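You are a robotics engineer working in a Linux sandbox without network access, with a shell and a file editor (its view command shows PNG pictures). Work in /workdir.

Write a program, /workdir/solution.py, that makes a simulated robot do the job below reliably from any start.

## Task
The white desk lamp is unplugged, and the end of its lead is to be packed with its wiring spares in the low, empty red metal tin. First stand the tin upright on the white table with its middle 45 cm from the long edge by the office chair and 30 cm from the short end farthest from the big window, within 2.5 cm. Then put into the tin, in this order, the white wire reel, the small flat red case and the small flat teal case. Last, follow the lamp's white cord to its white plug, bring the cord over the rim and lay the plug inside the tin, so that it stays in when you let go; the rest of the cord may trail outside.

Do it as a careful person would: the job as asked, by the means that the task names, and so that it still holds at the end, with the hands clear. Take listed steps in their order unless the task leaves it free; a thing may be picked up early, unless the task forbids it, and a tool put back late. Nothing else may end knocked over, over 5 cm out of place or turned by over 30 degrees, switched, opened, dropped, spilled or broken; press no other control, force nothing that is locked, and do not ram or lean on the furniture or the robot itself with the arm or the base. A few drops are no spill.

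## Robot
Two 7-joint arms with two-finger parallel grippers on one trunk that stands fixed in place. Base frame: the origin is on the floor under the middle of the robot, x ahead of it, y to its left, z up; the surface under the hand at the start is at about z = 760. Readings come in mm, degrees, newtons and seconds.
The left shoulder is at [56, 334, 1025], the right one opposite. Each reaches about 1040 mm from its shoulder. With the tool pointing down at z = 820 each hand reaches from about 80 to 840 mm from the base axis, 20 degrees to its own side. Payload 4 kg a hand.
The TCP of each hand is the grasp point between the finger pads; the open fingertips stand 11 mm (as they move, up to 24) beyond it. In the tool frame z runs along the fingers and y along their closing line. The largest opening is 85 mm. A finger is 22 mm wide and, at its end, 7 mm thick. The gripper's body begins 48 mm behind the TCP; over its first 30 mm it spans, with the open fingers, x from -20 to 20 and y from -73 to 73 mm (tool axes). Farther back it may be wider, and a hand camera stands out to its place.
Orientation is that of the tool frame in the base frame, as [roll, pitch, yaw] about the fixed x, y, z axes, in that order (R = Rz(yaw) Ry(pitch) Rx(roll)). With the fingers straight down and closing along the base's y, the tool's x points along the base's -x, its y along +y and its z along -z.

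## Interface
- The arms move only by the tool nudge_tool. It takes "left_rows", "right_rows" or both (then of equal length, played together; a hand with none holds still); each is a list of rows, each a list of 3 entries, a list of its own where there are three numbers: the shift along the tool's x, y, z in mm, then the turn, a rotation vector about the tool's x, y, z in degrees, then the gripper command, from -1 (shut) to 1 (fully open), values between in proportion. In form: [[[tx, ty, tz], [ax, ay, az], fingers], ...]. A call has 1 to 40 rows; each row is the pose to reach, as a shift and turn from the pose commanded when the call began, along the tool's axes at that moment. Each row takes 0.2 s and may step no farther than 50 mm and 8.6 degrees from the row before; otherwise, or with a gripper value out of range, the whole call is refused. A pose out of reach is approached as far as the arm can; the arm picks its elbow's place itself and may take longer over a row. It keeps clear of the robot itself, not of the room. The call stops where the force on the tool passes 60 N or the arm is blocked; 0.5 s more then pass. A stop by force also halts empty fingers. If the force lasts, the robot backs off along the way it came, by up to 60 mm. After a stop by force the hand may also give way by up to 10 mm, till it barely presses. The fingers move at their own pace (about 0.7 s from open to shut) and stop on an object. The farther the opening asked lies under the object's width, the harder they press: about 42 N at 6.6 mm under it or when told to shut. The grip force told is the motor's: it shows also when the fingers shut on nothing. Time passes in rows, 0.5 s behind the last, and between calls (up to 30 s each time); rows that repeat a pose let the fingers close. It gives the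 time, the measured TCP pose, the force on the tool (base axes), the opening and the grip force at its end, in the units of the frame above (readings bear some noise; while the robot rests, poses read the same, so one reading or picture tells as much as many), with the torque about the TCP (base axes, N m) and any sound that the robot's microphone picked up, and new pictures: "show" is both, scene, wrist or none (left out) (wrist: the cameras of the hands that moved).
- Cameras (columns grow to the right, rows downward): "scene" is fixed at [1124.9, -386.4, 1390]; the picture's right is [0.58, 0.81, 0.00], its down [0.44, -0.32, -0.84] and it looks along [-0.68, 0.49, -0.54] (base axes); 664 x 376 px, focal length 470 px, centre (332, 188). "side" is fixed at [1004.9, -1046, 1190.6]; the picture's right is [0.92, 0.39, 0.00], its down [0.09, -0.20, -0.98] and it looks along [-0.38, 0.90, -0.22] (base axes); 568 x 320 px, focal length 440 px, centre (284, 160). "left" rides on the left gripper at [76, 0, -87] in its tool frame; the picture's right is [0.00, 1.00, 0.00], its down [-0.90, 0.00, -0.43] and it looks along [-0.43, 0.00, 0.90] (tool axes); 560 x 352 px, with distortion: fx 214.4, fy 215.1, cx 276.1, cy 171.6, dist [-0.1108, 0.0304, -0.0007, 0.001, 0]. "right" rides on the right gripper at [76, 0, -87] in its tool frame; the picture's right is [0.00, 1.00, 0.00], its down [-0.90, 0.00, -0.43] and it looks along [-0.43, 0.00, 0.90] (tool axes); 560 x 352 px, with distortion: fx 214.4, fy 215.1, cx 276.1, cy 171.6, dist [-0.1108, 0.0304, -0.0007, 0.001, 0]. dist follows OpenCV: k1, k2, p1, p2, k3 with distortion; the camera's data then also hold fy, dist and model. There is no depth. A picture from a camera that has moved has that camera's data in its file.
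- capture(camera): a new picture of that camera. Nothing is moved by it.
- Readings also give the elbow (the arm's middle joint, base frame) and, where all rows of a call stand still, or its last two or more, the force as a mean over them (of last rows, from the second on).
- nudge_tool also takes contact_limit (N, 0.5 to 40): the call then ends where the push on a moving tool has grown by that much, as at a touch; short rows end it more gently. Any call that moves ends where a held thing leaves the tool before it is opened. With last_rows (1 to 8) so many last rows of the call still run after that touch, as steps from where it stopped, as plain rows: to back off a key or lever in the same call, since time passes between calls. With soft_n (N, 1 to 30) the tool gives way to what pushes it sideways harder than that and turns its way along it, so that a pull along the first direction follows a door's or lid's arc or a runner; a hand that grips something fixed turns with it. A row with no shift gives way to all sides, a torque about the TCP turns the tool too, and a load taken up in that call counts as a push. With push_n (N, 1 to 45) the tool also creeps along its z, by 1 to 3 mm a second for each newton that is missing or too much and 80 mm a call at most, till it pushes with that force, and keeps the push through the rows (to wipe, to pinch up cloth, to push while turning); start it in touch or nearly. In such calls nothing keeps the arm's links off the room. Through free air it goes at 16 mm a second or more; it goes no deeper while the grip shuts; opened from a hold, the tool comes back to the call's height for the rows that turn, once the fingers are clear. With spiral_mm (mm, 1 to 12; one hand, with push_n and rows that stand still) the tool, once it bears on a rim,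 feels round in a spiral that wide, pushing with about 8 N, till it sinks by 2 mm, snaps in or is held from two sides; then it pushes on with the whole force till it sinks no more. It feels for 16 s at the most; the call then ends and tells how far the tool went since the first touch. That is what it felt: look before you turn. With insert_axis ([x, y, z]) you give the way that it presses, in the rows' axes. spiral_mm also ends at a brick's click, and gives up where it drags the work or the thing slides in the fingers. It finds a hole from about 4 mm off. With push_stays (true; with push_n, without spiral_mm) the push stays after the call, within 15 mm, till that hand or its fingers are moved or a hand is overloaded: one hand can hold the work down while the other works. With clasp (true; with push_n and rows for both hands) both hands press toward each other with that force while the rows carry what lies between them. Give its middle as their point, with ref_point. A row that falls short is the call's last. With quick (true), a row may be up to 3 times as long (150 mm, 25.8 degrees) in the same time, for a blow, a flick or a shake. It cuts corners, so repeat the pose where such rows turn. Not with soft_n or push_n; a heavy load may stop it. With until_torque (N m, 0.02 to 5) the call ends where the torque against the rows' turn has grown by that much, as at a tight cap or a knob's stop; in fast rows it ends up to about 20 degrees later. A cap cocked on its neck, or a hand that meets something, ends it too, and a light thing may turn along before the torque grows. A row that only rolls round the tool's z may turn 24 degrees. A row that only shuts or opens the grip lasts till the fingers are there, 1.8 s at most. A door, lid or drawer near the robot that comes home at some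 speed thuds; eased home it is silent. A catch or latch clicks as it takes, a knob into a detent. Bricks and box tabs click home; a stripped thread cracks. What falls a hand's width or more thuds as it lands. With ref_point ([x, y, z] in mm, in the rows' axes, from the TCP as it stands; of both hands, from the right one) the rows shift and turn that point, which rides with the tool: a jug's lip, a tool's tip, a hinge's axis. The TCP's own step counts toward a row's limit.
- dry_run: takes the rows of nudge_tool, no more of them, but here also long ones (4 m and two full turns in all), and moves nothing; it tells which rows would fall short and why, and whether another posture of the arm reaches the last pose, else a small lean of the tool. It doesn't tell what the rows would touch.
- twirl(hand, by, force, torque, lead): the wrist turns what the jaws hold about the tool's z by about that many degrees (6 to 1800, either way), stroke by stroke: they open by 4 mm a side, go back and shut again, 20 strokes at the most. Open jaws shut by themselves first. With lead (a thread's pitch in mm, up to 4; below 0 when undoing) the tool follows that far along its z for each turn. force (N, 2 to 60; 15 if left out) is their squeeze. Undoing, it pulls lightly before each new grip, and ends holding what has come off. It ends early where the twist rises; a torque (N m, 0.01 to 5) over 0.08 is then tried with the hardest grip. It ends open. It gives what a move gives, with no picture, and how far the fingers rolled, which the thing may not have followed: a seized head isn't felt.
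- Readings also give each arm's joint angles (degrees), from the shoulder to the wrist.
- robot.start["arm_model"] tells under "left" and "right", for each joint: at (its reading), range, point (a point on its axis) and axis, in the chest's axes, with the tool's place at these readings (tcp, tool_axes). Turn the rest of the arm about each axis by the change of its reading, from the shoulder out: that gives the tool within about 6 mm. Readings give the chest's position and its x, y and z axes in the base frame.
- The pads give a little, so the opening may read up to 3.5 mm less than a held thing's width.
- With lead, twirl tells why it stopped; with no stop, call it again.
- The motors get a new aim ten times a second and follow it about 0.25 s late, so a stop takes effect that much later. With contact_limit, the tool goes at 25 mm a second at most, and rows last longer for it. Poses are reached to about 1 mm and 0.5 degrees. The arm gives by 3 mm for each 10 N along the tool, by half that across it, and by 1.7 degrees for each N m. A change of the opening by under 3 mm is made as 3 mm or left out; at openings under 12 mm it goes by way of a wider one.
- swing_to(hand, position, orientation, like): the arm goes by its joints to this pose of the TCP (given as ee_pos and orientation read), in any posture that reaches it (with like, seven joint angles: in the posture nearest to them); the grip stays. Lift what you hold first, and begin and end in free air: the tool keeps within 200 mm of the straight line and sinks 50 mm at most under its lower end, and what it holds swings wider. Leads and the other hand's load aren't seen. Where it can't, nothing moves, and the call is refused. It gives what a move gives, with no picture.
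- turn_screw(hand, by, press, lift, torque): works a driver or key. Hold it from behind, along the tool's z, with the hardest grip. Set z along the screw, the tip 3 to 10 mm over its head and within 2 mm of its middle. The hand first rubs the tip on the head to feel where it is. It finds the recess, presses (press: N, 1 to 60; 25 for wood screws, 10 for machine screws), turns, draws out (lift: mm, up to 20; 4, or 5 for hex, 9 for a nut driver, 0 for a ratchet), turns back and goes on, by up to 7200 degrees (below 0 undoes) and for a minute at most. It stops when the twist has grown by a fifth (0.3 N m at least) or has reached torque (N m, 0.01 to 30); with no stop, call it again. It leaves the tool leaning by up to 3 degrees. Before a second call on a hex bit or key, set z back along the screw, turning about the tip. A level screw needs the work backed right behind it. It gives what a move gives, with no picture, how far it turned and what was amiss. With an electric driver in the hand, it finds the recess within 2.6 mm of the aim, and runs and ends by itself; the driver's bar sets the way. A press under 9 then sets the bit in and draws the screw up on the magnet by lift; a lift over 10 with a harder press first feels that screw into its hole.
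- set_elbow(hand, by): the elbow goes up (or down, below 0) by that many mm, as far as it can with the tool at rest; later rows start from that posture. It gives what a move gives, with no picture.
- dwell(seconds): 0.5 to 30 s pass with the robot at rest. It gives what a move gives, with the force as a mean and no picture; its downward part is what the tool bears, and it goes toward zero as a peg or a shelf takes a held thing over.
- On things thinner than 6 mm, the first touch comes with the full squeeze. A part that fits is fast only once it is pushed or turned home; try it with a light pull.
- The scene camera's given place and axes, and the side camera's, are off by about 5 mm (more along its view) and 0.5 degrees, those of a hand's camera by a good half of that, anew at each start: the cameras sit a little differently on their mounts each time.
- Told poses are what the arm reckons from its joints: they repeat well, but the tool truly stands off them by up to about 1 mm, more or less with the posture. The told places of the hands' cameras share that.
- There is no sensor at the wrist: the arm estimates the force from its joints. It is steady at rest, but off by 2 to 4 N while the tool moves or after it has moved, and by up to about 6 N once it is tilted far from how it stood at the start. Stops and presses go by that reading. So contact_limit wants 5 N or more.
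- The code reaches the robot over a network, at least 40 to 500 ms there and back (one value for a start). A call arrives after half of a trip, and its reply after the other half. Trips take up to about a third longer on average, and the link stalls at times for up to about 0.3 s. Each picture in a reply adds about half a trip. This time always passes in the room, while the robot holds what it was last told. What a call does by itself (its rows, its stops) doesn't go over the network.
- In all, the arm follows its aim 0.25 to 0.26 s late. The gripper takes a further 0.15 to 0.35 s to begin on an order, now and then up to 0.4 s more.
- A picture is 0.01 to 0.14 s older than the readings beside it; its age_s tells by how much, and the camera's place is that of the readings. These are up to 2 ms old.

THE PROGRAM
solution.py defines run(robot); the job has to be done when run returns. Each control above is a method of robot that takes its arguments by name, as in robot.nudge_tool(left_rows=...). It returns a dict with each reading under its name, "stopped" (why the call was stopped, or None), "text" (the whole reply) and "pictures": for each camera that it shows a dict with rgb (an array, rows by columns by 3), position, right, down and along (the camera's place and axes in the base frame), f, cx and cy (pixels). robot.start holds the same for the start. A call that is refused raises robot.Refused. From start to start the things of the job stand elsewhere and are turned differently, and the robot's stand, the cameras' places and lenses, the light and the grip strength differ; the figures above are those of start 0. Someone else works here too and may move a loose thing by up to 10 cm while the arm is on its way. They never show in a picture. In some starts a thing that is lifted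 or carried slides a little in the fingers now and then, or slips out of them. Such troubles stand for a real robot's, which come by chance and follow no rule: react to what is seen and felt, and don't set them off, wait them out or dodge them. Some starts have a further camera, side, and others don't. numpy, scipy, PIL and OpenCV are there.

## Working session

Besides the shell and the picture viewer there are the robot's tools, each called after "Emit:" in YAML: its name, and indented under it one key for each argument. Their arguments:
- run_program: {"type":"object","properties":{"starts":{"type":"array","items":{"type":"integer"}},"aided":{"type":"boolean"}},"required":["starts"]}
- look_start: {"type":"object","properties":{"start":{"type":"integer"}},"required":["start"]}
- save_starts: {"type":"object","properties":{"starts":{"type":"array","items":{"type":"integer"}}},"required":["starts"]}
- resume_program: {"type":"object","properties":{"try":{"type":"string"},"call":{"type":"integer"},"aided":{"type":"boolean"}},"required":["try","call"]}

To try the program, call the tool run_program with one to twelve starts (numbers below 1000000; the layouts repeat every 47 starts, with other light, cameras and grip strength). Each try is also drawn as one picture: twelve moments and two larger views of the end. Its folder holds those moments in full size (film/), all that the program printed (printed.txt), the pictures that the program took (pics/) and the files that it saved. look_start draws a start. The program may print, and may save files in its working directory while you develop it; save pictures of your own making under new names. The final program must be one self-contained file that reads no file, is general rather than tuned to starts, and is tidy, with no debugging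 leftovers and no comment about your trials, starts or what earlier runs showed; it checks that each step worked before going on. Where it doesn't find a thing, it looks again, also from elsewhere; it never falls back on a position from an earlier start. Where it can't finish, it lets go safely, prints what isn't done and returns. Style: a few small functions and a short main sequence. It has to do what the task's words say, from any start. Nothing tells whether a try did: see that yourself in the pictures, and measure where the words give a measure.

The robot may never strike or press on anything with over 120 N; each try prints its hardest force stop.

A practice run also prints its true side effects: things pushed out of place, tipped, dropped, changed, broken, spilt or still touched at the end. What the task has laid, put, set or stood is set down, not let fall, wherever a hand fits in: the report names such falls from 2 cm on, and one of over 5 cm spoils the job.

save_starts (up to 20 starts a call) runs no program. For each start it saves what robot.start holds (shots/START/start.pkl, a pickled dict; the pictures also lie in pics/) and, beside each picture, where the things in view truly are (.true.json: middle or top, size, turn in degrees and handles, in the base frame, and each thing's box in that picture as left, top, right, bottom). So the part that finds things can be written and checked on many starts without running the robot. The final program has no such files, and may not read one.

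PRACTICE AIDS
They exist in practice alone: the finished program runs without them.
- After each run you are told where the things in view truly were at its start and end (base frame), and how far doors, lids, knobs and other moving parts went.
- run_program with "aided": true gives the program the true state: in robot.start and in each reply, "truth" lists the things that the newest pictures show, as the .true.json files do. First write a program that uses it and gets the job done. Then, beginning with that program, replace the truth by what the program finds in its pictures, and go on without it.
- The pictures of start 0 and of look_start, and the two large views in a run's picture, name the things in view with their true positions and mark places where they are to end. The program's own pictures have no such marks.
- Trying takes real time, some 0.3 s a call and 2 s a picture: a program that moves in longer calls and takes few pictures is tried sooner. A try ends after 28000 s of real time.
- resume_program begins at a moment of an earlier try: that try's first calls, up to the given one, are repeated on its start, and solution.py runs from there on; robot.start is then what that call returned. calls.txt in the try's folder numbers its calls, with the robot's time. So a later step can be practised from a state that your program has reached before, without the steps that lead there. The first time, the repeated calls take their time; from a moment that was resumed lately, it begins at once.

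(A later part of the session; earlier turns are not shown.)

View /workdir/tmp/a.png

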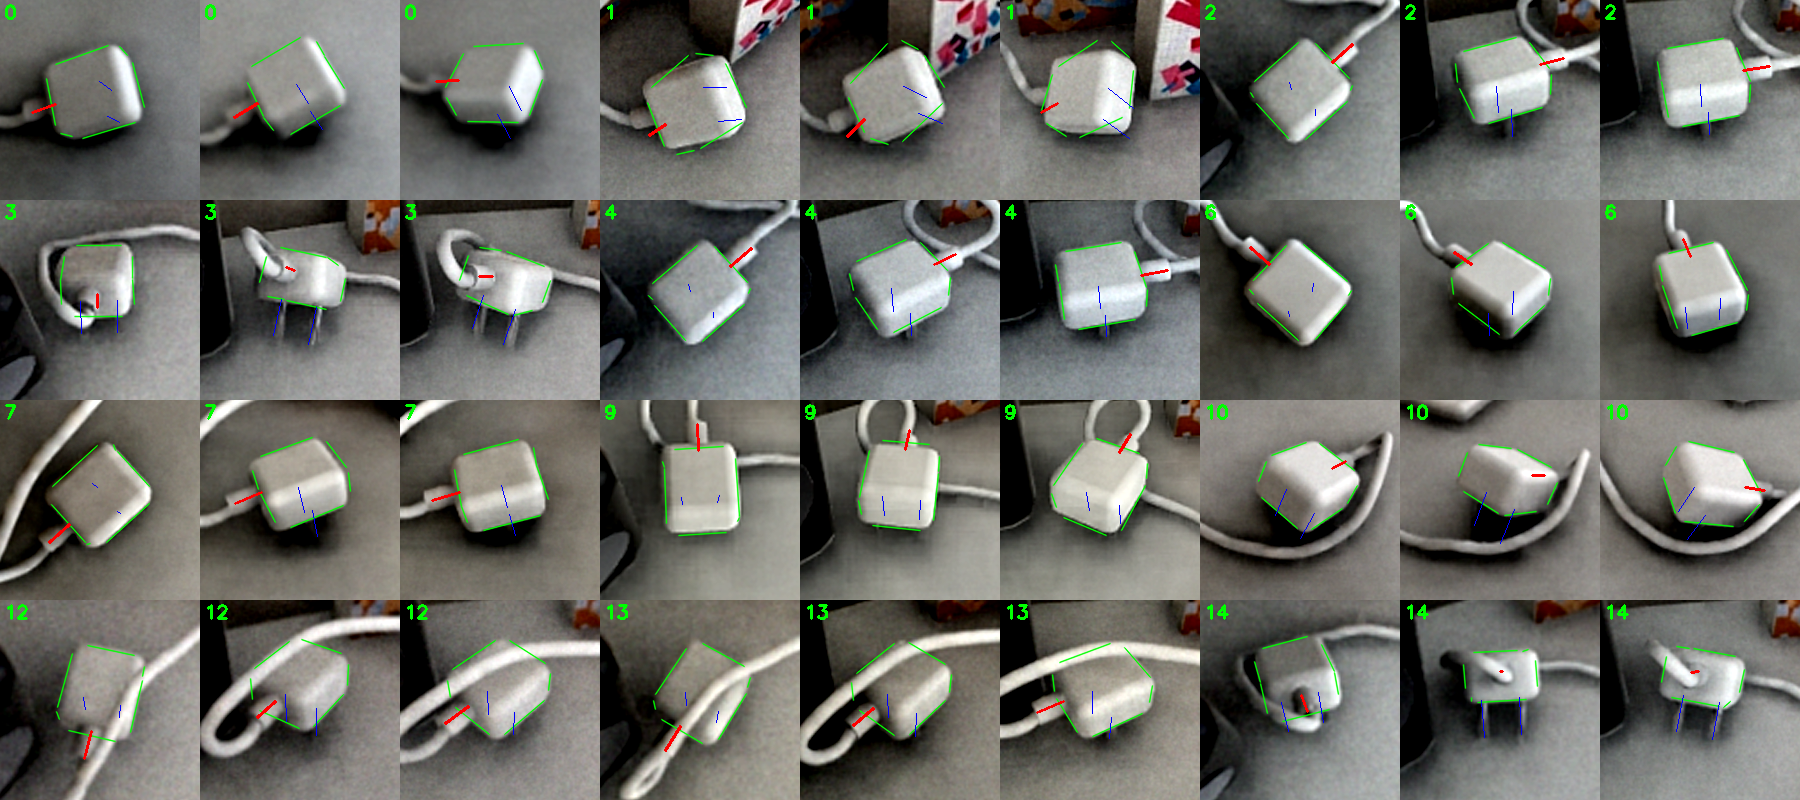

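```bash
cd /workdir && ls -la . src dev runs | head -120 && wc -l src/*.py && cat src/a_head.py src/b_view.py
```

```text
.:
total 52
drwxr-xr-x  9 agent agent  4096 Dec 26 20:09 .
drwxr-xr-x 22 root  root   4096 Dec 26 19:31 ..
drwxr-xr-x  2 agent agent  4096 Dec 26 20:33 dev
drwxr-xr-x  2 agent agent  4096 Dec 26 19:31 pics
drwxr-xr-x 19 agent agent  4096 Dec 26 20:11 runs
drwxr-xr-x 22 agent agent  4096 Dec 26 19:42 shots
-rw-r--r--  1 agent agent 15557 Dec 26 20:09 solution.py
drwxr-xr-x  2 agent agent  4096 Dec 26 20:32 src
drwxr-xr-x  3 agent agent  4096 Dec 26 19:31 start0
drwxr-xr-x  2 agent agent  4096 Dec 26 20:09 tmp

dev:
total 132
drwxr-xr-x 2 agent agent 4096 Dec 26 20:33 .
drwxr-xr-x 9 agent agent 4096 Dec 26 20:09 ..
-rw-r--r-- 1 agent agent  963 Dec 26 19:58 cam_.py
-rw-r--r-- 1 agent agent 3178 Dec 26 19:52 common.py
-rw-r--r-- 1 agent agent 2156 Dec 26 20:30 data.py
-rw-r--r-- 1 agent agent 1540 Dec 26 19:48 ex1.py
-rw-r--r-- 1 agent agent 1666 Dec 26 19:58 ex2.py
-rw-r--r-- 1 agent agent 4443 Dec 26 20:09 ex3.py
-rw-r--r-- 1 agent agent  920 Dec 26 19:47 kin.py
-rw-r--r-- 1 agent agent 4518 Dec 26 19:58 lib0.py
-rw-r--r-- 1 agent agent 5037 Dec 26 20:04 plug.py
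-rw-r--r-- 1 agent agent 1643 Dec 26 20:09 rec.py
-rw-r--r-- 1 agent agent  687 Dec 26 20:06 show1.py
-rw-r--r-- 1 agent agent  372 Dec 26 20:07 show2.py
-rw-r--r-- 1 agent agent  526 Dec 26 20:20 show3.py
-rw-r--r-- 1 agent agent  637 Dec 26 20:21 show4.py
-rw-r--r-- 1 agent agent  283 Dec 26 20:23 t1.py
-rw-r--r-- 1 agent agent  858 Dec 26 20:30 t10.py
-rw-r--r-- 1 agent agent  860 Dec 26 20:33 t11.py
-rw-r--r-- 1 agent agent  688 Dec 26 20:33 t12.py
-rw-r--r-- 1 agent agent  503 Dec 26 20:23 t2.py
-rw-r--r-- 1 agent agent  741 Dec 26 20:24 t3.py
-rw-r--r-- 1 agent agent 2510 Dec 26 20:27 t4.py
-rw-r--r-- 1 agent agent 1811 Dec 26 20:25 t5.py
-rw-r--r-- 1 agent agent  450 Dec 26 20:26 t6.py
-rw-r--r-- 1 agent agent  971 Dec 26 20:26 t7.py
-rw-r--r-- 1 agent agent 1970 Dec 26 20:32 t8.py
-rw-r--r-- 1 agent agent 1119 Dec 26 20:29 t9.py
-rw-r--r-- 1 agent agent 2217 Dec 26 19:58 t_.py
-rw-r--r-- 1 agent agent 2670 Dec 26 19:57 table.py

runs:
total 76
drwxr-xr-x 19 agent agent 4096 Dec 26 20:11 .
drwxr-xr-x  9 agent agent 4096 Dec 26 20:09 ..
drwxr-xr-x  4 agent agent 4096 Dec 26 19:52 002_start8
drwxr-xr-x  4 agent agent 4096 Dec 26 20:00 003_start0
drwxr-xr-x  4 agent agent 4096 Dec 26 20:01 003_start1
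drwxr-xr-x  4 agent agent 4096 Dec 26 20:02 003_start10
drwxr-xr-x  4 agent agent 4096 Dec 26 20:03 003_start12
drwxr-xr-x  4 agent agent 4096 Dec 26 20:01 003_start13
drwxr-xr-x  4 agent agent 4096 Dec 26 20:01 003_start14
drwxr-xr-x  4 agent agent 4096 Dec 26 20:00 003_start2
drwxr-xr-x  4 agent agent 4096 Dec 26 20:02 003_start3
drwxr-xr-x  4 agent agent 4096 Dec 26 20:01 003_start4
drwxr-xr-x  4 agent agent 4096 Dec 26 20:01 003_start6
drwxr-xr-x  4 agent agent 4096 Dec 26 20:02 003_start7
drwxr-xr-x  4 agent agent 4096 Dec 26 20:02 003_start9
drwxr-xr-x  4 agent agent 4096 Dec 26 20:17 004_start16
drwxr-xr-x  4 agent agent 4096 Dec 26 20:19 004_start2
drwxr-xr-x  4 agent agent 4096 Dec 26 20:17 004_start5
drwxr-xr-x  4 agent agent 4096 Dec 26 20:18 004_start6

src:
total 48
drwxr-xr-x 2 agent agent 4096 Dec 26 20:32 .
drwxr-xr-x 9 agent agent 4096 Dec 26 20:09 ..
-rw-r--r-- 1 agent agent 2012 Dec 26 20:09 a_head.py
-rw-r--r-- 1 agent agent 5184 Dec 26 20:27 b_view.py
-rw-r--r-- 1 agent agent 4951 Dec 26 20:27 c_things.py
-rw-r--r-- 1 agent agent 5532 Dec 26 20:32 c_zplug.py
-rw-r--r-- 1 agent agent 4279 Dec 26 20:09 d_arm.py
-rw-r--r-- 1 agent agent 1001 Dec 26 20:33 e_room.py
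   71 src/a_head.py
   95 src/b_view.py
   89 src/c_things.py
  105 src/c_zplug.py
   96 src/d_arm.py
   14 src/e_room.py
  470 total
"""Stand the red tin at its place, pack the reel and the two cases into it and lay the lamp's plug in."""
from collections import namedtuple
from itertools import product

import cv2
import numpy as np
from scipy import ndimage
from scipy.spatial.transform import Rotation

TABLE = 760.0
UP = np.array([0.0, 0.0, 1.0])
SHOULDER = {"left": np.array([58.0, 334.0, 1025.0]), "right": np.array([58.0, -334.0, 1025.0])}
CAMERA = np.array([76.0, 0.0, -87.0])
Pose = namedtuple("Pose", "p R")


class Trouble(Exception):
    """A step went wrong; looking again and trying anew may mend it."""


# ---------------------------------------------------------------- geometry

def unit(v):
    return v / (np.linalg.norm(v, axis=-1, keepdims=True) + 1e-9)


def turn(axes, *angles):
    return Rotation.from_euler(axes, angles if len(axes) > 1 else angles[0], degrees=True).as_matrix()


def wrap(angle):
    return (angle + 180) % 360 - 180


def heading_of(v):
    return float(np.degrees(np.arctan2(v[1], v[0])))


def apart(a, b):
    return float(np.hypot(a[0] - b[0], a[1] - b[1]))


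def attitude(heading, tilt, lean=0.0):
    """The tool pointing down, tilted towards the heading and leant sideways, its camera ahead."""
    return turn("ZXYZ"[:3], heading, lean, 180 - tilt) @ turn("z", 180)


def compose(a, b):
    return Pose(a.p + a.R @ b.p, a.R @ b.R)


def inverse(a):
    return Pose(-a.R.T @ a.p, a.R.T)


def shifted(pose, by):
    return Pose(pose.p + by, pose.R)


def upright(place, yaw):
    return Pose(np.array(place, float), turn("z", yaw))


def between(a, b, step, angle):
    """Poses on the straight way from a to b, the last one being b."""
    spin = Rotation.from_matrix(a.R.T @ b.R).as_rotvec()
    count = int(max(np.linalg.norm(b.p - a.p) / step, np.degrees(np.linalg.norm(spin)) / angle)) + 1
    shares = np.arange(1, count + 1) / count
    turns = Rotation.from_rotvec(shares[:, None] * spin).as_matrix()
    return [Pose(a.p + (b.p - a.p) * s, a.R @ R) for s, R in zip(shares, turns)]


# ---------------------------------------------------------------- pictures

class View:
    """A hand camera's picture, as maps of brightness, red and teal in which the hand itself is blanked."""

    def __init__(self, picture, tool, opening, offset=np.zeros(3)):
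        self.picture, self.tool = picture, tool
        self.eye = np.array(picture["position"]) + tool.R @ offset
        self.axes = np.array([picture["right"], picture["down"], picture["along"]])
        self.focal = np.array([picture["f"], picture.get("fy", picture["f"])])
        self.centre = np.array([picture["cx"], picture["cy"]])
        rgb = cv2.GaussianBlur(picture["rgb"].astype(np.float32), (0, 0), 0.7) + 8
        pale = rgb[(rgb.min(2) > 0.72 * rgb.max(2)) & (rgb.min(2) > 90) & (rgb.max(2) < 250)]
        tint = np.median(pale / pale.mean(1, keepdims=True), axis=0) if len(pale) else np.float32([1, 1, 1])
        red, green, blue = np.log(rgb / tint).transpose(2, 0, 1)
        self.hidden = self.hand_pixels(opening)
        self.grey = np.minimum(np.minimum(red, green), blue)
        self.maps = {"grey": self.grey, "red": np.clip(red - np.maximum(green, blue) - np.abs(green - blue) / 2, 0, 0.7),
                     "teal": np.clip(np.minimum(green, blue) - red, 0, 0.5)}
        self.maps["pale"] = np.where(self.maps["red"] + self.maps["teal"] < 0.25, self.grey, np.float32(np.nan))
        self.maps = {name: np.where(self.hidden, np.float32(np.nan), image) for name, image in self.maps.items()}

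    def without(self, tone, points):
        """A map in which the body spanned by the points is blanked."""
        image = self.maps[tone].copy()
        cv2.fillConvexPoly(image, self.hull(points), np.nan)
        return image

    def hull(self, points):
        return cv2.convexHull(np.clip(self.project(points), -3000, 3000).astype(np.int32))

    def bend(self, x, y):
        k1, k2, p1, p2, k3 = self.picture["dist"]
        r = x * x + y * y
        gain = 1 + r * (k1 + r * (k2 + r * k3))
        return x * gain + 2 * p1 * x * y + p2 * (r + 2 * x * x), y * gain + 2 * p2 * x * y + p1 * (r + 2 * y * y)

    def project(self, points):
        local = (points - self.eye) @ self.axes.T
        depth = np.maximum(local[..., 2], 1.0)
        return np.stack(self.bend(local[..., 0] / depth, local[..., 1] / depth), -1) * self.focal + self.centre

    def on_plane(self, pixels, height):
        """Where the pixels' rays meet a level plane (behind the camera for rays that rise)."""
        seen = (pixels - self.centre) / self.focal
        true = seen
        for _ in range(20):
            true = true + seen - np.stack(self.bend(true[..., 0], true[..., 1]), -1)
        rays = true @ self.axes[:2] + self.axes[2]
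        return self.eye + rays * (height - self.eye[2]) / rays[..., 2:]

    def hand_pixels(self, opening):
        tip, half = fingertip(opening), opening / 2
        pad = [(x, half + y, tip + z) for x in (-12.5, 12.5) for y, z in [(-1.5, 1.5), (9, 1.5), (12, -18), (12, -40), (-1.5, -40)]]
        link = [(x, y, z) for x in (-16, 18) for y, z in [(half - 5, tip - 43), (half + 26, tip - 46), (62, -76), (8, -76)]]
        palm = [(x, y, z) for x in (-30, 28) for y in (-30, 30) for z in (-58, -76)]
        mask = np.zeros(self.picture["rgb"].shape[:2], np.uint8)
        for part, jaw in product((pad, link, palm), (-1, 1)):
            cv2.fillConvexPoly(mask, self.hull(self.tool.p + np.array(part) * [1, jaw, 1] @ self.tool.R.T), 1)
        return mask > 0

    def millimetres(self, point):
        """The size of a pixel at a point."""
        return np.linalg.norm(point - self.eye) / self.focal[0]


def sample(image, pixels):
    """The image's values at the pixels; NaN outside it."""
    flat = np.clip(pixels.reshape(-1, 2), -9, 9999).astype(np.float32)
    grid = np.pad(flat, [(0, -len(flat) % 1024), (0, 0)]).reshape(-1, 1024, 2)
    values = cv2.remap(image, grid, None, cv2.INTER_LINEAR, borderValue=np.nan)
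    return values.ravel()[:len(flat)].reshape(pixels.shape[:-1])


def contrast(view, image, points, normals, gap):
    """By how much the image is higher just inside the edge points than just outside."""
    return sample(image, view.project(points - gap * normals)) - sample(image, view.project(points + gap * normals))


def refine(score, C, R, spread, shifts, spins, rounds=9, keep=1):
    """Improve a batch of poses by random steps that shrink; gives the best ones first."""
    random = np.random.default_rng(0)
    for size in np.geomspace(spread, 0.5, rounds):
        steps = size * random.random((len(C), 24, 1)) * (np.arange(24) > 0)[:, None]
        moves = steps * random.normal(size=(len(C), 24, len(shifts))) @ shifts
        twists = 0.05 * steps * random.normal(size=(len(C), 24, len(spins))) @ spins
        C = (C[:, None] + moves).reshape(-1, 3)
        R = Rotation.from_rotvec(twists.reshape(-1, 3)).as_matrix() @ np.repeat(R, 24, axis=0)
        scores = score(C, R, size).reshape(-1, 24)
        order = np.argsort(-scores.max(1))[:max(keep, int(0.7 * len(scores)))]
        best = order * 24 + scores.argmax(1)[order]
        C, R, scores = C[best], R[best], scores.ravel()[best]
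    return C, R, scores
```

```bash
cd /workdir && cat src/c_things.py src/c_zplug.py
```

```text
# ---------------------------------------------------------------- finding the tin, the reel and the cases

def circle(radius, height, count, sense=1.0):
    """Edge points and their outward normals, as rows of six."""
    angles = np.linspace(0, 2 * np.pi, count, endpoint=False)
    out = np.c_[np.cos(angles), np.sin(angles), 0 * angles]
    return np.c_[radius * out + height * UP, sense * out]


def line(start, end, normal, count):
    return np.c_[np.linspace(start, end, count), np.tile(normal, (count, 1))]


CASE_EDGES = np.concatenate(
    [line((17.5, -21, 7), (17.5, 21, 7), (1, 0, 0), 10), line((-3.2, -18, 14), (-3.2, 18, 14), (-1, 0, 0), 8)]
    + [line((-1, 23.4 * side, 7), (15, 23.4 * side, 7), (0, side, 0), 5) for side in (-1, 1)]
    + [line((-14, 20 * side, 14), (-6, 20 * side, 14), (0, -side, 0), 3) for side in (-1, 1)]
    + [line((-14, 23.6 * side, 7), (-6, 23.6 * side, 7), (0, side, 0), 3) for side in (-1, 1)])

Kind = namedtuple("Kind", "tone spot edges half rounding width sure")
KINDS = {
    "tin": Kind("red", (42, 64, 80, 1), circle(49.5, 60, 48), (50, 50, 30), 50, 6, 0.4),
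    "reel": Kind("pale", (6, 11, 21, -1), np.r_[circle(7.3, 20, 20, -1), circle(23.8, 20, 24)], (24, 24, 10), 24, 48, 0.4),
    "red case": Kind("red", (12, 34, 42, 1), CASE_EDGES, (19, 25, 7), 2, 50, 0.4),
    "teal case": Kind("teal", (12, 34, 42, 1), CASE_EDGES, (19, 25, 7), 2, 50, 0.4),
}


def spots(view, image, spot, height, table, area, count):
    """The places on the table where a disc stands out most from the ring round it."""
    u, v = np.meshgrid(np.arange(-40, area[0] + 40, 2.0), np.arange(-40, area[1] + 40, 2.0))
    points = table.p + np.stack([u, v, 0 * u + height], -1) @ table.R.T
    plan = sample(image, view.project(points))
    behind = (view.eye + (points - view.eye) * (view.eye[2] - TABLE) / (view.eye[2] - TABLE - height) - table.p) @ table.R
    known = np.isfinite(plan) & (behind[..., :2].min(-1) > 4)
    disc, inner, outer, sense = spot
    radius = 2 * np.hypot(*np.mgrid[-(outer // 2):outer // 2 + 1, -(outer // 2):outer // 2 + 1])
    means = []
    for part in (radius <= disc, (radius >= inner) & (radius <= outer)):
        kernel = np.float32(part / part.sum())
        share = cv2.filter2D(np.float32(known), -1, kernel, borderType=cv2.BORDER_CONSTANT)
        total = cv2.filter2D(np.where(known, plan, np.float32(0)), -1, kernel, borderType=cv2.BORDER_CONSTANT)
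        means.append(np.where(share > 0.4, total / np.maximum(share, 0.4), np.nan))
    response = np.nan_to_num(sense * (means[0] - means[1])) * (u > 0) * (v > 0) * (u < area[0]) * (v < area[1])
    peaks = (response == ndimage.maximum_filter(response, 15)) & (response > 0.03)
    return points[peaks][np.argsort(-response[peaks])[:count]] - height * UP


def edge_score(view, image, edges):
    def score(C, R, size):
        points = C[:, None] + edges[:, :3] @ R.transpose(0, 2, 1)
        normals = edges[:, 3:] @ R.transpose(0, 2, 1)
        steps = contrast(view, image, points, normals, max(size, 1.3 * view.millimetres(C[0])))
        marks = np.sign(steps) * np.log1p(np.abs(steps) / 0.06) / 2
        return np.nansum(marks, 1) / np.maximum(np.isfinite(marks).sum(1), 0.6 * len(edges))
    return score


def fit(view, image, name, places, spread=6.0):
    """The pose near one of the places in which the thing's edges suit the picture best, and how well."""
    yaws = range(0, 360, 30) if "case" in name else [0]
    C = np.repeat(places, len(yaws), axis=0)
    R = np.array([turn("z", yaw) for yaw in yaws] * len(places))
    if "case" in name:
        C = C - 6 * R[:, :, 0]
    C, R, scores = refine(edge_score(view, image, KINDS[name].edges), C, R, spread, np.eye(3)[:2], UP[None], keep=3)
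    return Pose(C[0], R[0]), scores[0]



def camera_offset(view, opening):
    """How far the hand's camera truly sits from its told place (tool axes), judged by the outline of the fingertips."""
    tip, half = fingertip(opening) - 1, opening / 2 + 0.7
    edges = np.concatenate([line((11, half + 1, tip), (11, half + 6, tip), (0, 0, 1), 4),
                            line((8, half, tip), (-6, half, tip), (0, -1, 0), 4),
                            line((-11, half, tip - 3), (-11, half, tip - 30), (-1, 0, 0), 4),
                            line((11, half + 7, tip - 2), (11, half + 7, tip - 12), (0, 1, 0), 4)])
    edges = np.r_[edges, edges * [1, -1, 1, 1, -1, 1]]

    def score(C, R, size):
        points = C[:, None] + edges[:, :3] @ view.tool.R.T
        steps = contrast(view, -view.grey, points, edges[:, 3:] @ view.tool.R.T, max(size, 0.8))
        return np.sqrt(np.clip(np.nan_to_num(steps), 0, 0.8)).mean(1)

    C = view.tool.p + np.array(list(product(np.arange(-8, 8.1, 1.6), repeat=3)))
    C = C[np.argsort(-score(C, None, 1.2))[:12]]
    C, _, scores = refine(score, C, np.tile(np.eye(3), (12, 1, 1)), 1.2, np.eye(3), np.zeros((1, 3)))
    return (view.tool.p - C[0]) @ view.tool.R, scores[0]

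# ---------------------------------------------------------------- finding the plug

PLUG_HALF, PLUG_BEVEL = np.array([19.8, 17.7, 12.0]), 5.5
PLUG_BALLS = np.array([(*(corner * (PLUG_HALF - PLUG_BEVEL)), PLUG_BEVEL) for corner in np.array(list(product((-1, 1), repeat=3)))]
                      + [(0, 9.5, -29, 2), (0, -9.5, -29, 2), (30, 0, 0, 3)])


def cordless(view, place):
    """The brightness map with bright lines as thin as the cord wiped out."""
    size = 2 * int(4 / view.millimetres(place) + 0.5) + 1
    image = cv2.morphologyEx(view.grey, cv2.MORPH_OPEN, cv2.getStructuringElement(cv2.MORPH_ELLIPSE, (size, size)))
    return np.where(view.hidden, np.float32(np.nan), cv2.GaussianBlur(image, (0, 0), 0.6))


def box_outline(C, R, eye, half, bevel):
    """The six straight edges that bound rounded boxes as seen from the eye: middles, half lengths, normals, shares."""
    sight, axes = unit(C - eye)[:, None], R.transpose(0, 2, 1)
    normals = unit(np.cross(axes, sight))
    normals = np.concatenate([normals, -normals], 1)
    middles = C[:, None] + (np.sign(np.round(normals @ R, 4)) * (half - bevel)) @ axes + bevel * normals
    reach = np.tile(axes * (half - bevel)[:, None], (1, 2, 1))
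    lengths = np.linalg.norm(np.cross(reach, sight), axis=-1)
    return middles, reach, normals, lengths / lengths.sum(1, keepdims=True)


def edge_marks(view, image, middles, reach, normals, gap, count, darker):
    """How clearly straight edges show, a brighter inside counting for more than a darker one."""
    def mark(step):
        return np.log1p(np.minimum(np.abs(step), 0.25) / 0.03) * np.where(step > 0, 1, darker)

    centre = view.project(middles)
    along, across = view.project(middles + reach) - centre, view.project(middles + gap * normals) - centre
    pixels = centre[:, :, None] + along[:, :, None] * np.linspace(-0.9, 0.9, count)[:, None]
    steps = np.nan_to_num(sample(image, pixels - across[:, :, None]) - sample(image, pixels + across[:, :, None]))
    return (mark(steps).mean(2) + mark(steps.mean(2))) / 2


def plug_score(views, place):
    """A score for poses of the plug (x towards its cord, pins along -z): its outline and the cord's sleeve."""
    bodies = [cordless(view, place) for view in views]

    def score(C, R, size):
        total = 0
        for view, body in zip(views, bodies):
            gap = 1.3 * view.millimetres(place) * max(1, size / 1.5)
            middles, reach, normals, shares = box_outline(C, R, view.eye, PLUG_HALF, PLUG_BEVEL)
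            total = total + (edge_marks(view, body, middles, reach, normals, gap, 5, 0.5) * shares).sum(1)
            sight, sleeve = unit(C - view.eye), R[:, :, 0]
            normals = unit(np.cross(sleeve, sight))[:, None] * [[1], [-1]]
            marks = edge_marks(view, view.maps["grey"], (C + 28 * sleeve + 2.5 * R[:, :, 2])[:, None] + 4.4 * normals, 5 * sleeve[:, None], normals, gap, 3, -0.3)
            shown = np.clip(2.2 * (0.75 - (sleeve * sight).sum(1)), 0, 1)
            total = total + 0.22 * ((marks.mean(1) + marks.min(1)) / 2 - 0.4) * shown
        return total / len(views)
    return score


def plug_foot(C, R):
    """The height of the plug's lowest point over the table."""
    return (C[:, 2:] + R[:, 2] @ PLUG_BALLS[:, :3].T - PLUG_BALLS[:, 3]).min(1) - TABLE


def resting(C, R):
    """A bonus for poses in which the plug can lie: on the table, square to it, most likely on its pins."""
    foot, roll = plug_foot(C, R), np.abs(R[:, 2, 1])
    askew = np.minimum(roll, np.sqrt(np.maximum(1 - roll ** 2, 0)))
    return -0.03 * np.maximum(-foot - 2, 0) - 0.015 * np.maximum(foot - 2, 0) - 0.4 * askew + 0.08 * (R[:, 2, 2] > 0.6)


def fit_plug(views, place, spread=8.0):
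    """The pose of the plug lying near the place, and how well it suits the pictures."""
    looks, random = plug_score(views, place), np.random.default_rng(0)

    def score(C, R, size):
        return looks(C, R, size) + resting(C, R)

    angles = random.uniform(-1, 1, (6000, 3)) * [180, 50, 0]
    angles[4000:, 1] *= 3.6
    angles[5000:, 1:] = [0, 90] * random.choice([-1, 1], (1000, 1))
    R = Rotation.from_euler("ZYX", angles, degrees=True).as_matrix()
    C = place + spread * random.normal(size=(6000, 3))
    C[:, 2] -= plug_foot(C, R)
    best = np.argsort(-score(C, R, 4.5))[:200]
    C, R, _ = refine(score, C[best], R[best], 4, np.eye(3), np.eye(3), 10, 12)
    flips = Rotation.create_group("D4").as_matrix()
    C, R, scores = refine(score, np.repeat(C[:8], 8, 0), (R[:8, None] @ flips).reshape(-1, 3, 3), 2, np.eye(3), np.eye(3), 12, 24)
    return Pose(C[0], R[0]), scores[0], (C, R, scores)

def spot_plug(views, places):
    """The pose and score of the likeliest plug, searched for round the given places on the table."""
    C = np.repeat(places + 28 * UP, 4, axis=0)
    R = np.tile([turn("z", yaw) for yaw in (0, 22, 45, 67)], (len(places), 1, 1))
    scores = 0
    for view in views:
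        middles, reach, normals, shares = box_outline(C, R, view.eye, PLUG_HALF, PLUG_BEVEL)
        marks = edge_marks(view, cordless(view, places.mean(0)), middles, reach, normals, 6.0, 3, 0.0)
        scores = scores + (np.sqrt(marks) * shares).sum(1) ** 2
    found = []
    for _ in range(NC):
        place = C[scores.argmax()]
        scores = np.where(np.linalg.norm(C - place, axis=1) < 35, -1, scores)
        showing = [view for view in views if np.isfinite(sample(view.maps["grey"], view.project(place)))]
        found += [fit_plug(showing, place)[:2]] if showing else []
    return found
NC=4
```

```bash
cd /workdir && cat src/d_arm.py src/e_room.py dev/t_.py dev/ex3.py dev/rec.py dev/data.py
```

```text
# ---------------------------------------------------------------- the hand's shape and the room it needs

def fingertip(opening):
    """How far the fingertips stand beyond the TCP."""
    return np.sqrt(57.5 ** 2 - (opening / 2 - 5.7) ** 2) - 33.1


def hand_balls(opening):
    """Balls (x, y, z, radius in the tool frame) that fill the fingers, the gripper, its camera and the wrist."""
    tip, half = fingertip(opening), opening / 2
    finger = [(half + out, tip - back, r) for out, back, r in
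              [(3.5, 3.5, 3.5), (3.5, 12, 3.5), (4, 21, 4), (5, 30, 5), (9, 39, 6), (17, 45, 7), (25, 51, 7)]]
    finger += [((half + 85) / 2, (tip - 126) / 2, 8), (60, -78, 10)]
    balls = [(side * max(11 - r, 8 * (r > 5)), jaw * y, z, r) for y, z, r in finger for jaw in (-1, 1) for side in (-1, 1)]
    balls += [(0, 0, z, r) for z, r in [(-105, 40), (-140, 44), (-180, 47), (-225, 47), (-270, 47), (-310, 52)]]
    balls += [(0, 20, -70, 21), (0, -20, -70, 21), (82, 0, -100, 28), (-48, 0, -125, 28),
              (55, 20, -180, 35), (55, -20, -180, 35)]
    return np.array(balls, float)


Block = namedtuple("Block", "pose half rounding")


def distance_to(block, points):
    """Signed distance of points from an upright block with rounded corners."""
    q = np.abs((points - block.pose.p) @ block.pose.R) - block.half
    flat = q[..., :2] + block.rounding
    side = np.linalg.norm(np.maximum(flat, 0), axis=-1) + np.minimum(flat.max(-1), 0) - block.rounding
    return np.hypot(np.maximum(side, 0), np.maximum(q[..., 2], 0)) + np.minimum(np.maximum(side, q[..., 2]), 0)


def clearance(poses, balls, blocks):
    """The least gap between the balls and the blocks, for each pose."""
    points = np.array([pose.p + balls[:, :3] @ pose.R.T for pose in poses])
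    return np.min([(distance_to(block, points) - balls[:, 3]).min(1) for block in blocks], axis=0)


# ---------------------------------------------------------------- one arm

class Arm:
    def __init__(self, robot, side):
        self.robot, self.side, self.reading = robot, side, robot.start
        self.asked = 85.0
        self.home = Pose(np.array([430.0, 260.0, 1080.0] if side == "left" else [340.0, -440.0, 1100.0]), attitude(0, 15))

    @property
    def pose(self):
        return Pose(np.array(self.reading[self.side + "_ee_pos"]), turn("xyz", *self.reading[self.side + "_orientation"]))

    @property
    def opening(self):
        return self.reading[self.side + "_grip_width"]

    def bearing(self, point):
        return heading_of(point - SHOULDER[self.side])

    def reaches(self, pose):
        wrist = pose.p - 309.5 * pose.R[:, 2]
        return 275 < np.linalg.norm(wrist - SHOULDER[self.side]) < 718

    def play(self, poses, **options):
        start = inverse(self.pose)
        fingers = float(np.clip(self.asked / 42.5 - 1, -1, 1))
        steps = [compose(start, pose) for pose in poses]
        rows = [[s.p.tolist(), Rotation.from_matrix(s.R).as_rotvec(degrees=True).tolist(), fingers] for s in steps]
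        self.reading = self.robot.nudge_tool(**{self.side + "_rows": rows}, show="none", **options)
        return self.reading["stopped"]

    def move(self, *goals, step=36.0, **options):
        """Go through the poses on straight lines; gives the reason if it was stopped."""
        poses = [self.pose]
        for goal in goals:
            poses += between(poses[-1], goal, step, 7.0)
        for first in range(1, len(poses), 40):
            stopped = self.play(poses[first:first + 40], **options)
            if stopped:
                return stopped
        return None

    def feel(self, *goals, limit=8.0):
        """Go slowly and stop at a touch."""
        return self.move(*goals, step=5.0, contact_limit=limit)

    def grip(self, opening):
        self.asked = opening
        self.play([self.pose] * 2)
        return self.opening

    def swing_home(self):
        """Take up the usual posture: elbow up, camera ahead."""
        turn_in = self.bearing(self.home.p) * (1 if self.side == "right" else -1)
        self.reading = self.robot.swing_to(
            hand=self.side, position=self.home.p.tolist(), like=[turn_in, 10, 0, 90, 0, 60, 0],
            orientation=Rotation.from_matrix(self.home.R).as_euler("xyz", degrees=True).tolist())


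# ---------------------------------------------------------------- the table and what stands on it

# In the table's frame x runs along the edge by the chair and y along the short end, from their common corner.
GOAL = np.array([300.0, 450.0, 0.0])
CORD_ROOT, CORD_LENGTH = np.array([470.0, 750.0, 10.0]), 560.0
FURNISHING = {  # middle, half sizes, turn, rounding
    "lamp head": ((500, 570, 298), (192, 24, 14), 0, 0), "lamp arm": ((500, 650, 370), (25, 75, 70), 0, 0),
    "lamp post": ((515, 700, 215), (30, 18, 215), 0, 0), "lamp foot": ((530, 685, 10), (62, 67, 12), 0, 0),
    "speaker": ((106, 912, 54), (40, 40, 54), 10, 10), "spool": ((599, 100, 23), (18, 18, 23), 0, 18),
    "pot": ((660, 880, 95), (165, 125, 97), 0, 30), "stapler": ((720, 700, 20), (100, 60, 20), 0, 0),
    "canvas": ((400, 925, 95), (95, 60, 97), 0, 0), "tall canvas": ((320, 960, 140), (80, 22, 140), 0, 0),
    "wall": ((400, 1100, 240), (900, 110, 600), 0, 0), "cart": ((-200, 800, -60), (180, 250, 200), 0, 0),
}

from scipy import ndimage as ndi
TABLE=760.
def hand_mask(pic):
    h,w=pic['rgb'].shape[:2]
    m=np.ones((h,w),np.uint8)
    if pic.get('dist') is not None:
        left=np.array([[0,300],[85,258],[128,252],[180,194],[212,194],[214,240],[192,300],[290,296],[290,352],[0,352]])
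        cv2.fillPoly(m,[left,np.c_[556-left[:,0],left[:,1]]],0)
        m[300:]=0
    return m
def find_table(pics,dbg=None):
    pts=[];nrm=[]
    for pic in pics:
        rgb=cv2.GaussianBlur(pic['rgb'],(0,0),1).astype(np.float32)
        lo,hi=rgb.min(2),rgb.max(2)
        ok=hand_mask(pic)>0
        gx,gy=cv2.Sobel(lo,cv2.CV_32F,1,0)/8,cv2.Sobel(lo,cv2.CV_32F,0,1)/8
        g=np.hypot(gx,gy)
        edge=cv2.Canny((gx*8).astype(np.int16),(gy*8).astype(np.int16),40,80,L2gradient=True)>0
        plain=(hi-lo<0.22*hi)&(lo>0.55*np.percentile(lo[ok],90))&(g<4)&ok
        y,x=np.nonzero(edge&ok)
        n=np.c_[gx[y,x],gy[y,x]]/g[y,x,None]
        p=np.c_[x,y]
        keep=np.ones(len(p),bool)
        for k in (6,10,14):
            q=p+k*n; keep&=ndi.map_coordinates(plain,q.T[::-1],order=0)
        p,n=p[keep],n[keep]
        d=ray(pic,p); good=d[:,2]<-0.35*np.linalg.norm(d,axis=1); p,n=p[good],n[good]
        a=onz(pic,p,TABLE)[:,:2]; t=onz(pic,p+np.c_[-n[:,1],n[:,0]],TABLE)[:,:2]-a
        t/=np.linalg.norm(t,axis=1)[:,None]; m=np.c_[-t[:,1],t[:,0]]
        m*=np.sign(((onz(pic,p+n,TABLE)[:,:2]-a)*m).sum(1))[:,None]
        outside=((np.asarray(pic['position'])[:2]-a)*m).sum(1)<0
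        k=(np.linalg.norm(a,axis=1)<1000)
        pts.append(a[k]);nrm.append(m[k])
        if dbg is not None:
            im=pic['rgb'].copy(); im[p[:,1],p[:,0]]=(0,255,0); im[~ok]//=2; dbg.append(im)
    pts,nrm=np.concatenate(pts),np.concatenate(nrm)
    best=(0,)
    for yaw in np.radians(np.arange(-85,-5,0.5)):
        ax=np.array([[np.cos(yaw),np.sin(yaw)],[-np.sin(yaw),np.cos(yaw)]])
        sc=[];off=[]
        for a in ax:
            h=np.bincount(np.clip(pts[nrm@a>0.95]@a+500,0,1500).astype(int),minlength=1501)
            h=ndi.gaussian_filter1d(h.astype(float),4); sc.append(h.max()); off.append(h.argmax()-499.5)
        best=max(best,(sc[0]*sc[1],np.degrees(yaw),tuple(np.array(off)@ax),tuple(sc)))
    return best

CORNERS=[np.array([220,35,0])+a*np.array([1,-1,0])/2**.5+b*np.array([1,1,0])/2**.5 for a,b in [(0,0),(50,-50),(50,0),(100,0),(100,-50),(50,50)]]
def hold(tilt,lean,tip_at,width):
    R=attitude(0,tilt,lean); return Pose(np.array(tip_at,float)-R[:,2]*fingertip(width),R)
def tr(n):
    t=TRUTH[n]; return np.array([t['centre'][0],t['centre'][1],TABLE]),t['yaw']
def rel(n):
    t=TRUTH[n]; return n,np.array(t['centre'])-np.r_[TRUTH['tin']['centre'][:2],760],t['yaw'],t['tilt']
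def run(robot):
    robot=Recorder(robot)
    try: main(robot)
    finally: robot.save()
def main(robot):
    P=robot.start['pictures']; c=np.r_[find_table([P['left'],P['right']])[2],0]
    corner=min(CORNERS,key=lambda k:apart(k,c)); table=upright(corner,-45)
    goal=table.p+table.R@[300,450,TABLE]
    L,Rr=Arm(robot,'left'),Arm(robot,'right')
    Rr.swing_home(); L.swing_home()
    look=lambda a:robot.capture(camera=a.side)
    h=L.bearing(goal)
    tilt=next(t for t in range(11,40) if L.reaches(compose(upright(goal+turn('z',h)@[14,0,60],h),hold(t,0,[-7,0,20],50))))
    print('tilt',tilt)
    L.move(Pose(np.array([480,0,1080.]),attitude(-35,30))); look(L)
    def pick(a,name,H,headings,pre,up=70):
        p,_=tr(name); b=a.bearing(p)
        opts=[x for x in headings if a.reaches(compose(upright(p,x),H)) and a.reaches(shifted(compose(upright(p,x),H),90*UP))]
        hd=min(opts,key=lambda x:abs(wrap(x-b)))
        g=compose(upright(p,hd),H); a.asked=85
        a.move(Pose(np.r_[a.pose.p[:2],max(a.pose.p[2],920)],a.pose.R),Pose(np.r_[g.p[:2],920],g.R),shifted(g,up*UP)); look(a)
        g=compose(upright(tr(name)[0],hd),H); a.grip(pre)
        a.move(shifted(g,35*UP)); a.feel(g); look(a); a.grip(0)
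        a.move(shifted(g,30*UP),step=10); a.move(Pose(np.r_[g.p[:2],900],g.R)); look(a)
        t=TRUTH[name]; note('in hand',name,a.pose.R.T@(np.array(t['centre'])-a.pose.p),'want',H.R.T@(np.array([0,0,t['size'][2]/2])-H.p),t['tilt'],wrap(t['yaw']-hd))
        return hd
    # tin
    H=hold(max(tilt,15),9,[0,-45,36],2)
    p,_=tr('tin'); pick(L,'tin',H,L.bearing(p)+np.arange(-60,61,10),34,up=60)
    g=compose(upright(goal,h),H); L.move(Pose(np.r_[g.p[:2],880],g.R),shifted(g,20*UP)); look(L)
    L.feel(shifted(g,-4*UP)); L.grip(24); L.move(shifted(L.pose,-50*L.pose.R[:,2]),step=12); look(L)
    print('tin off',np.array(TRUTH['tin']['centre'])-goal)
    for name,H,w,x,floor in [('reel',hold(tilt,0,[-3,0,8],48),48,13,2),('red case',hold(tilt,0,[-7,0,2.5+11*np.sin(np.radians(tilt))],50),50,13,22),('teal case',hold(tilt,0,[-7,0,2.5+11*np.sin(np.radians(tilt))],50),50,15,36)]:
        L.move(Pose(np.array([520,0,1000.]),attitude(-35,30))); look(L)
        p,yaw=tr(name)
        hs=L.bearing(p)+np.arange(-60,61,10) if name=='reel' else [yaw+90,yaw-90]
        try: pick(L,name,H,hs,70)
        except ValueError:
            print(name,'staged')
            L.move(L.home)
            Hs=hold(15,0,[0,0,5.5],44)
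            Rr.move(Pose(np.array([520,-330,1000.]),attitude(0,30))); look(Rr); p,yaw=tr(name)
            hd=pick(Rr,name,Hs,Rr.bearing(p)+np.arange(-60,61,10) if name=='reel' else yaw+90*np.arange(4),72)
            spot=max((table.p+table.R@[u,v,TABLE] for u in (120,170,220,270) for v in (120,170,220)),key=lambda s:min(apart(s,tr(n)[0]) for n in ('tin','reel','red case','teal case') if n in TRUTH))
            g=compose(upright(spot,min([-35+hd-yaw+90+180*k for k in range(-3,4)],key=lambda x:abs(x-20)) if name!='reel' else 20),Hs)
            Rr.move(Pose(np.r_[g.p[:2],900],g.R),shifted(g,15*UP)); Rr.feel(shifted(g,-3*UP)); Rr.grip(72); Rr.move(shifted(g,120*UP)); look(Rr); Rr.move(Rr.home)
            p,yaw=tr(name); pick(L,name,H,L.bearing(p)+np.arange(-60,61,10) if name=='reel' else [yaw+90,yaw-90],70)
        tin,_=tr('tin'); g=compose(upright(tin+turn('z',h)@[x,0,floor],h),H)
        L.move(Pose(np.r_[g.p[:2],900],g.R),shifted(g,(80-floor)*UP)); look(L)
        tin,_=tr('tin'); g=compose(upright(tin+turn('z',h)@[x,0,floor],h),H)
        L.move(shifted(g,(70-floor)*UP)); s=L.feel(shifted(g,-2*UP),limit=7); look(L)
        print(name,'short by',round(L.pose.p[2]-g.p[2],1),s,rel(name))
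        if s: L.move(shifted(L.pose,2*UP))
        L.grip(w+5); L.move(shifted(L.pose,-50*L.pose.R[:,2]),step=8); L.move(shifted(L.pose,30*UP)); look(L)
        print('  after',rel(name),'tin',np.array(TRUTH['tin']['centre'])-goal)
    L.asked=85; L.move(Pose(np.array([520,150,1000.]),attitude(-20,30))); look(L)


# DEV ONLY
import pickle, time
LOG = []
TRUTH = {}
NAMES = {"scrap tin": "tin", "wire reel": "reel", "clip case": "red case", "washer case": "teal case", "desk lamp plug": "plug"}
_notes = open("notes.txt", "w")
def note(*a):
    s = " ".join(str(np.round(x, 1)) if isinstance(x, (np.ndarray, float, np.floating)) else str(x) for x in a)
    _notes.write(s + "\n"); _notes.flush()
class Recorder:
    def __init__(s, robot):
        s.r = robot; s.start = robot.start; s.Refused = robot.Refused; s.n = 0; s.tag = "start"; s.keep(robot.start, "start", {})
    def keep(s, o, name, kw):
        import inspect
        who = ">".join(f.function for f in inspect.stack(0)[2:9][::-1] if f.function not in ("play", "call", "<module>", "run", "main", "<lambda>"))
        for t in o.get("truth") or []:
            TRUTH[NAMES.get(t["name"], t["name"])] = t
        if o.get("pictures"):
            LOG.append((s.n, who, o)); note(s.n, "pic", list(o["pictures"]), who)
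        elif "left_ee_pos" in o:
            side = "right" if "right_rows" in kw or kw.get("hand") == "right" else "left"
            note(s.n, who, side[0], "t", o["time_s"], o[side + "_ee_pos"], o[side + "_orientation"], "F", o[side + "_ft_force"], "w", o[side + "_grip_width"], o[side + "_grasp_force"], [round(j) for j in o[side + "_joint angles"]], o["stopped"] or "", [l for l in o["text"].split("\n") if "sound" in l or "heard" in l] or "")
    def __getattr__(s, name):
        def call(*a, **kw):
            o = getattr(s.r, name)(*a, **kw); s.n += 1; s.keep(o, name, kw); return o
        return call
    def save(s):
        pickle.dump(LOG, open("log.pkl", "wb"))
import sys,os,glob,pickle,importlib.util,numpy as np,cv2,time
from common import sheet,lab,truth,load
def build(parts):
    src=''.join(open(f).read() for f in parts); m=type(sys)('S'); exec(compile(src,'S','exec'),m.__dict__); return m
S=build(sorted(glob.glob('/workdir/src/[a-z]_*.py')))
from lib0 import CORN,U,V
NAMES={"scrap tin":"tin","wire reel":"reel","clip case":"red case","washer case":"teal case","desk lamp plug":"plug"}
def table_of(s): 
    c=CORN[s%47]; return S.upright(np.array([220,35,760])+c[0]*U+c[1]*V,-45)
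def pose_of(o,side): return S.Pose(np.array(o[side+'_ee_pos']),S.turn('xyz',*o[side+'_orientation']))
def tool_of(pic):
    A=np.array([pic['right'],pic['down'],pic['along']]); c,s=np.cos(np.radians(25.5)),np.sin(np.radians(25.5))
    B=np.array([[0,1,0],[-c,0,-s],[-s,0,c]]); R=A.T@B; return S.Pose(np.array(pic['position'])-R@S.CAMERA,R)
def old_views(tags=('sR','sL','f0','f1')):
    for d in sorted(glob.glob('/workdir/runs/003_*')):
        s=int(d.split('start')[1]); L=dict(pickle.load(open(d+'/log.pkl','rb')))
        T={NAMES[k]:v for k,v in truth(s).items() if k in NAMES}
        for t in tags:
            if t in L:
                T={**T,**{NAMES[x['name']]:x for x in L[t].get('truth') or [] if x['name'] in NAMES}}
                for side,pic in L[t]['pictures'].items():
                    if side in('left','right'): yield s,t,side,pic,pose_of(L[t],side),85,T
def new_views(pattern):
    for d in sorted(glob.glob('/workdir/runs/'+pattern)):
        if not os.path.exists(d+'/log.pkl'): continue
        s=int(d.split('start')[1].split('_')[0]); W={}
        for l in open(d+'/notes.txt'):
            f=l.split()
            if ' w ' in l and f[0].isdigit(): W[int(f[0])]=(f[2],float(f[f.index('w')+1]))
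        for n,who,o in pickle.load(open(d+'/log.pkl','rb')):
            T={NAMES[t['name']]:t for t in o.get('truth') or [] if t['name'] in NAMES}
            for side,pic in o['pictures'].items():
                if side in('left','right'):
                    w=[v[1] for k,v in W.items() if k<=n and v[0]==side[0]]
                    yield s,(n,who),side,pic,tool_of(pic),(w[-1] if w else 85),T
```

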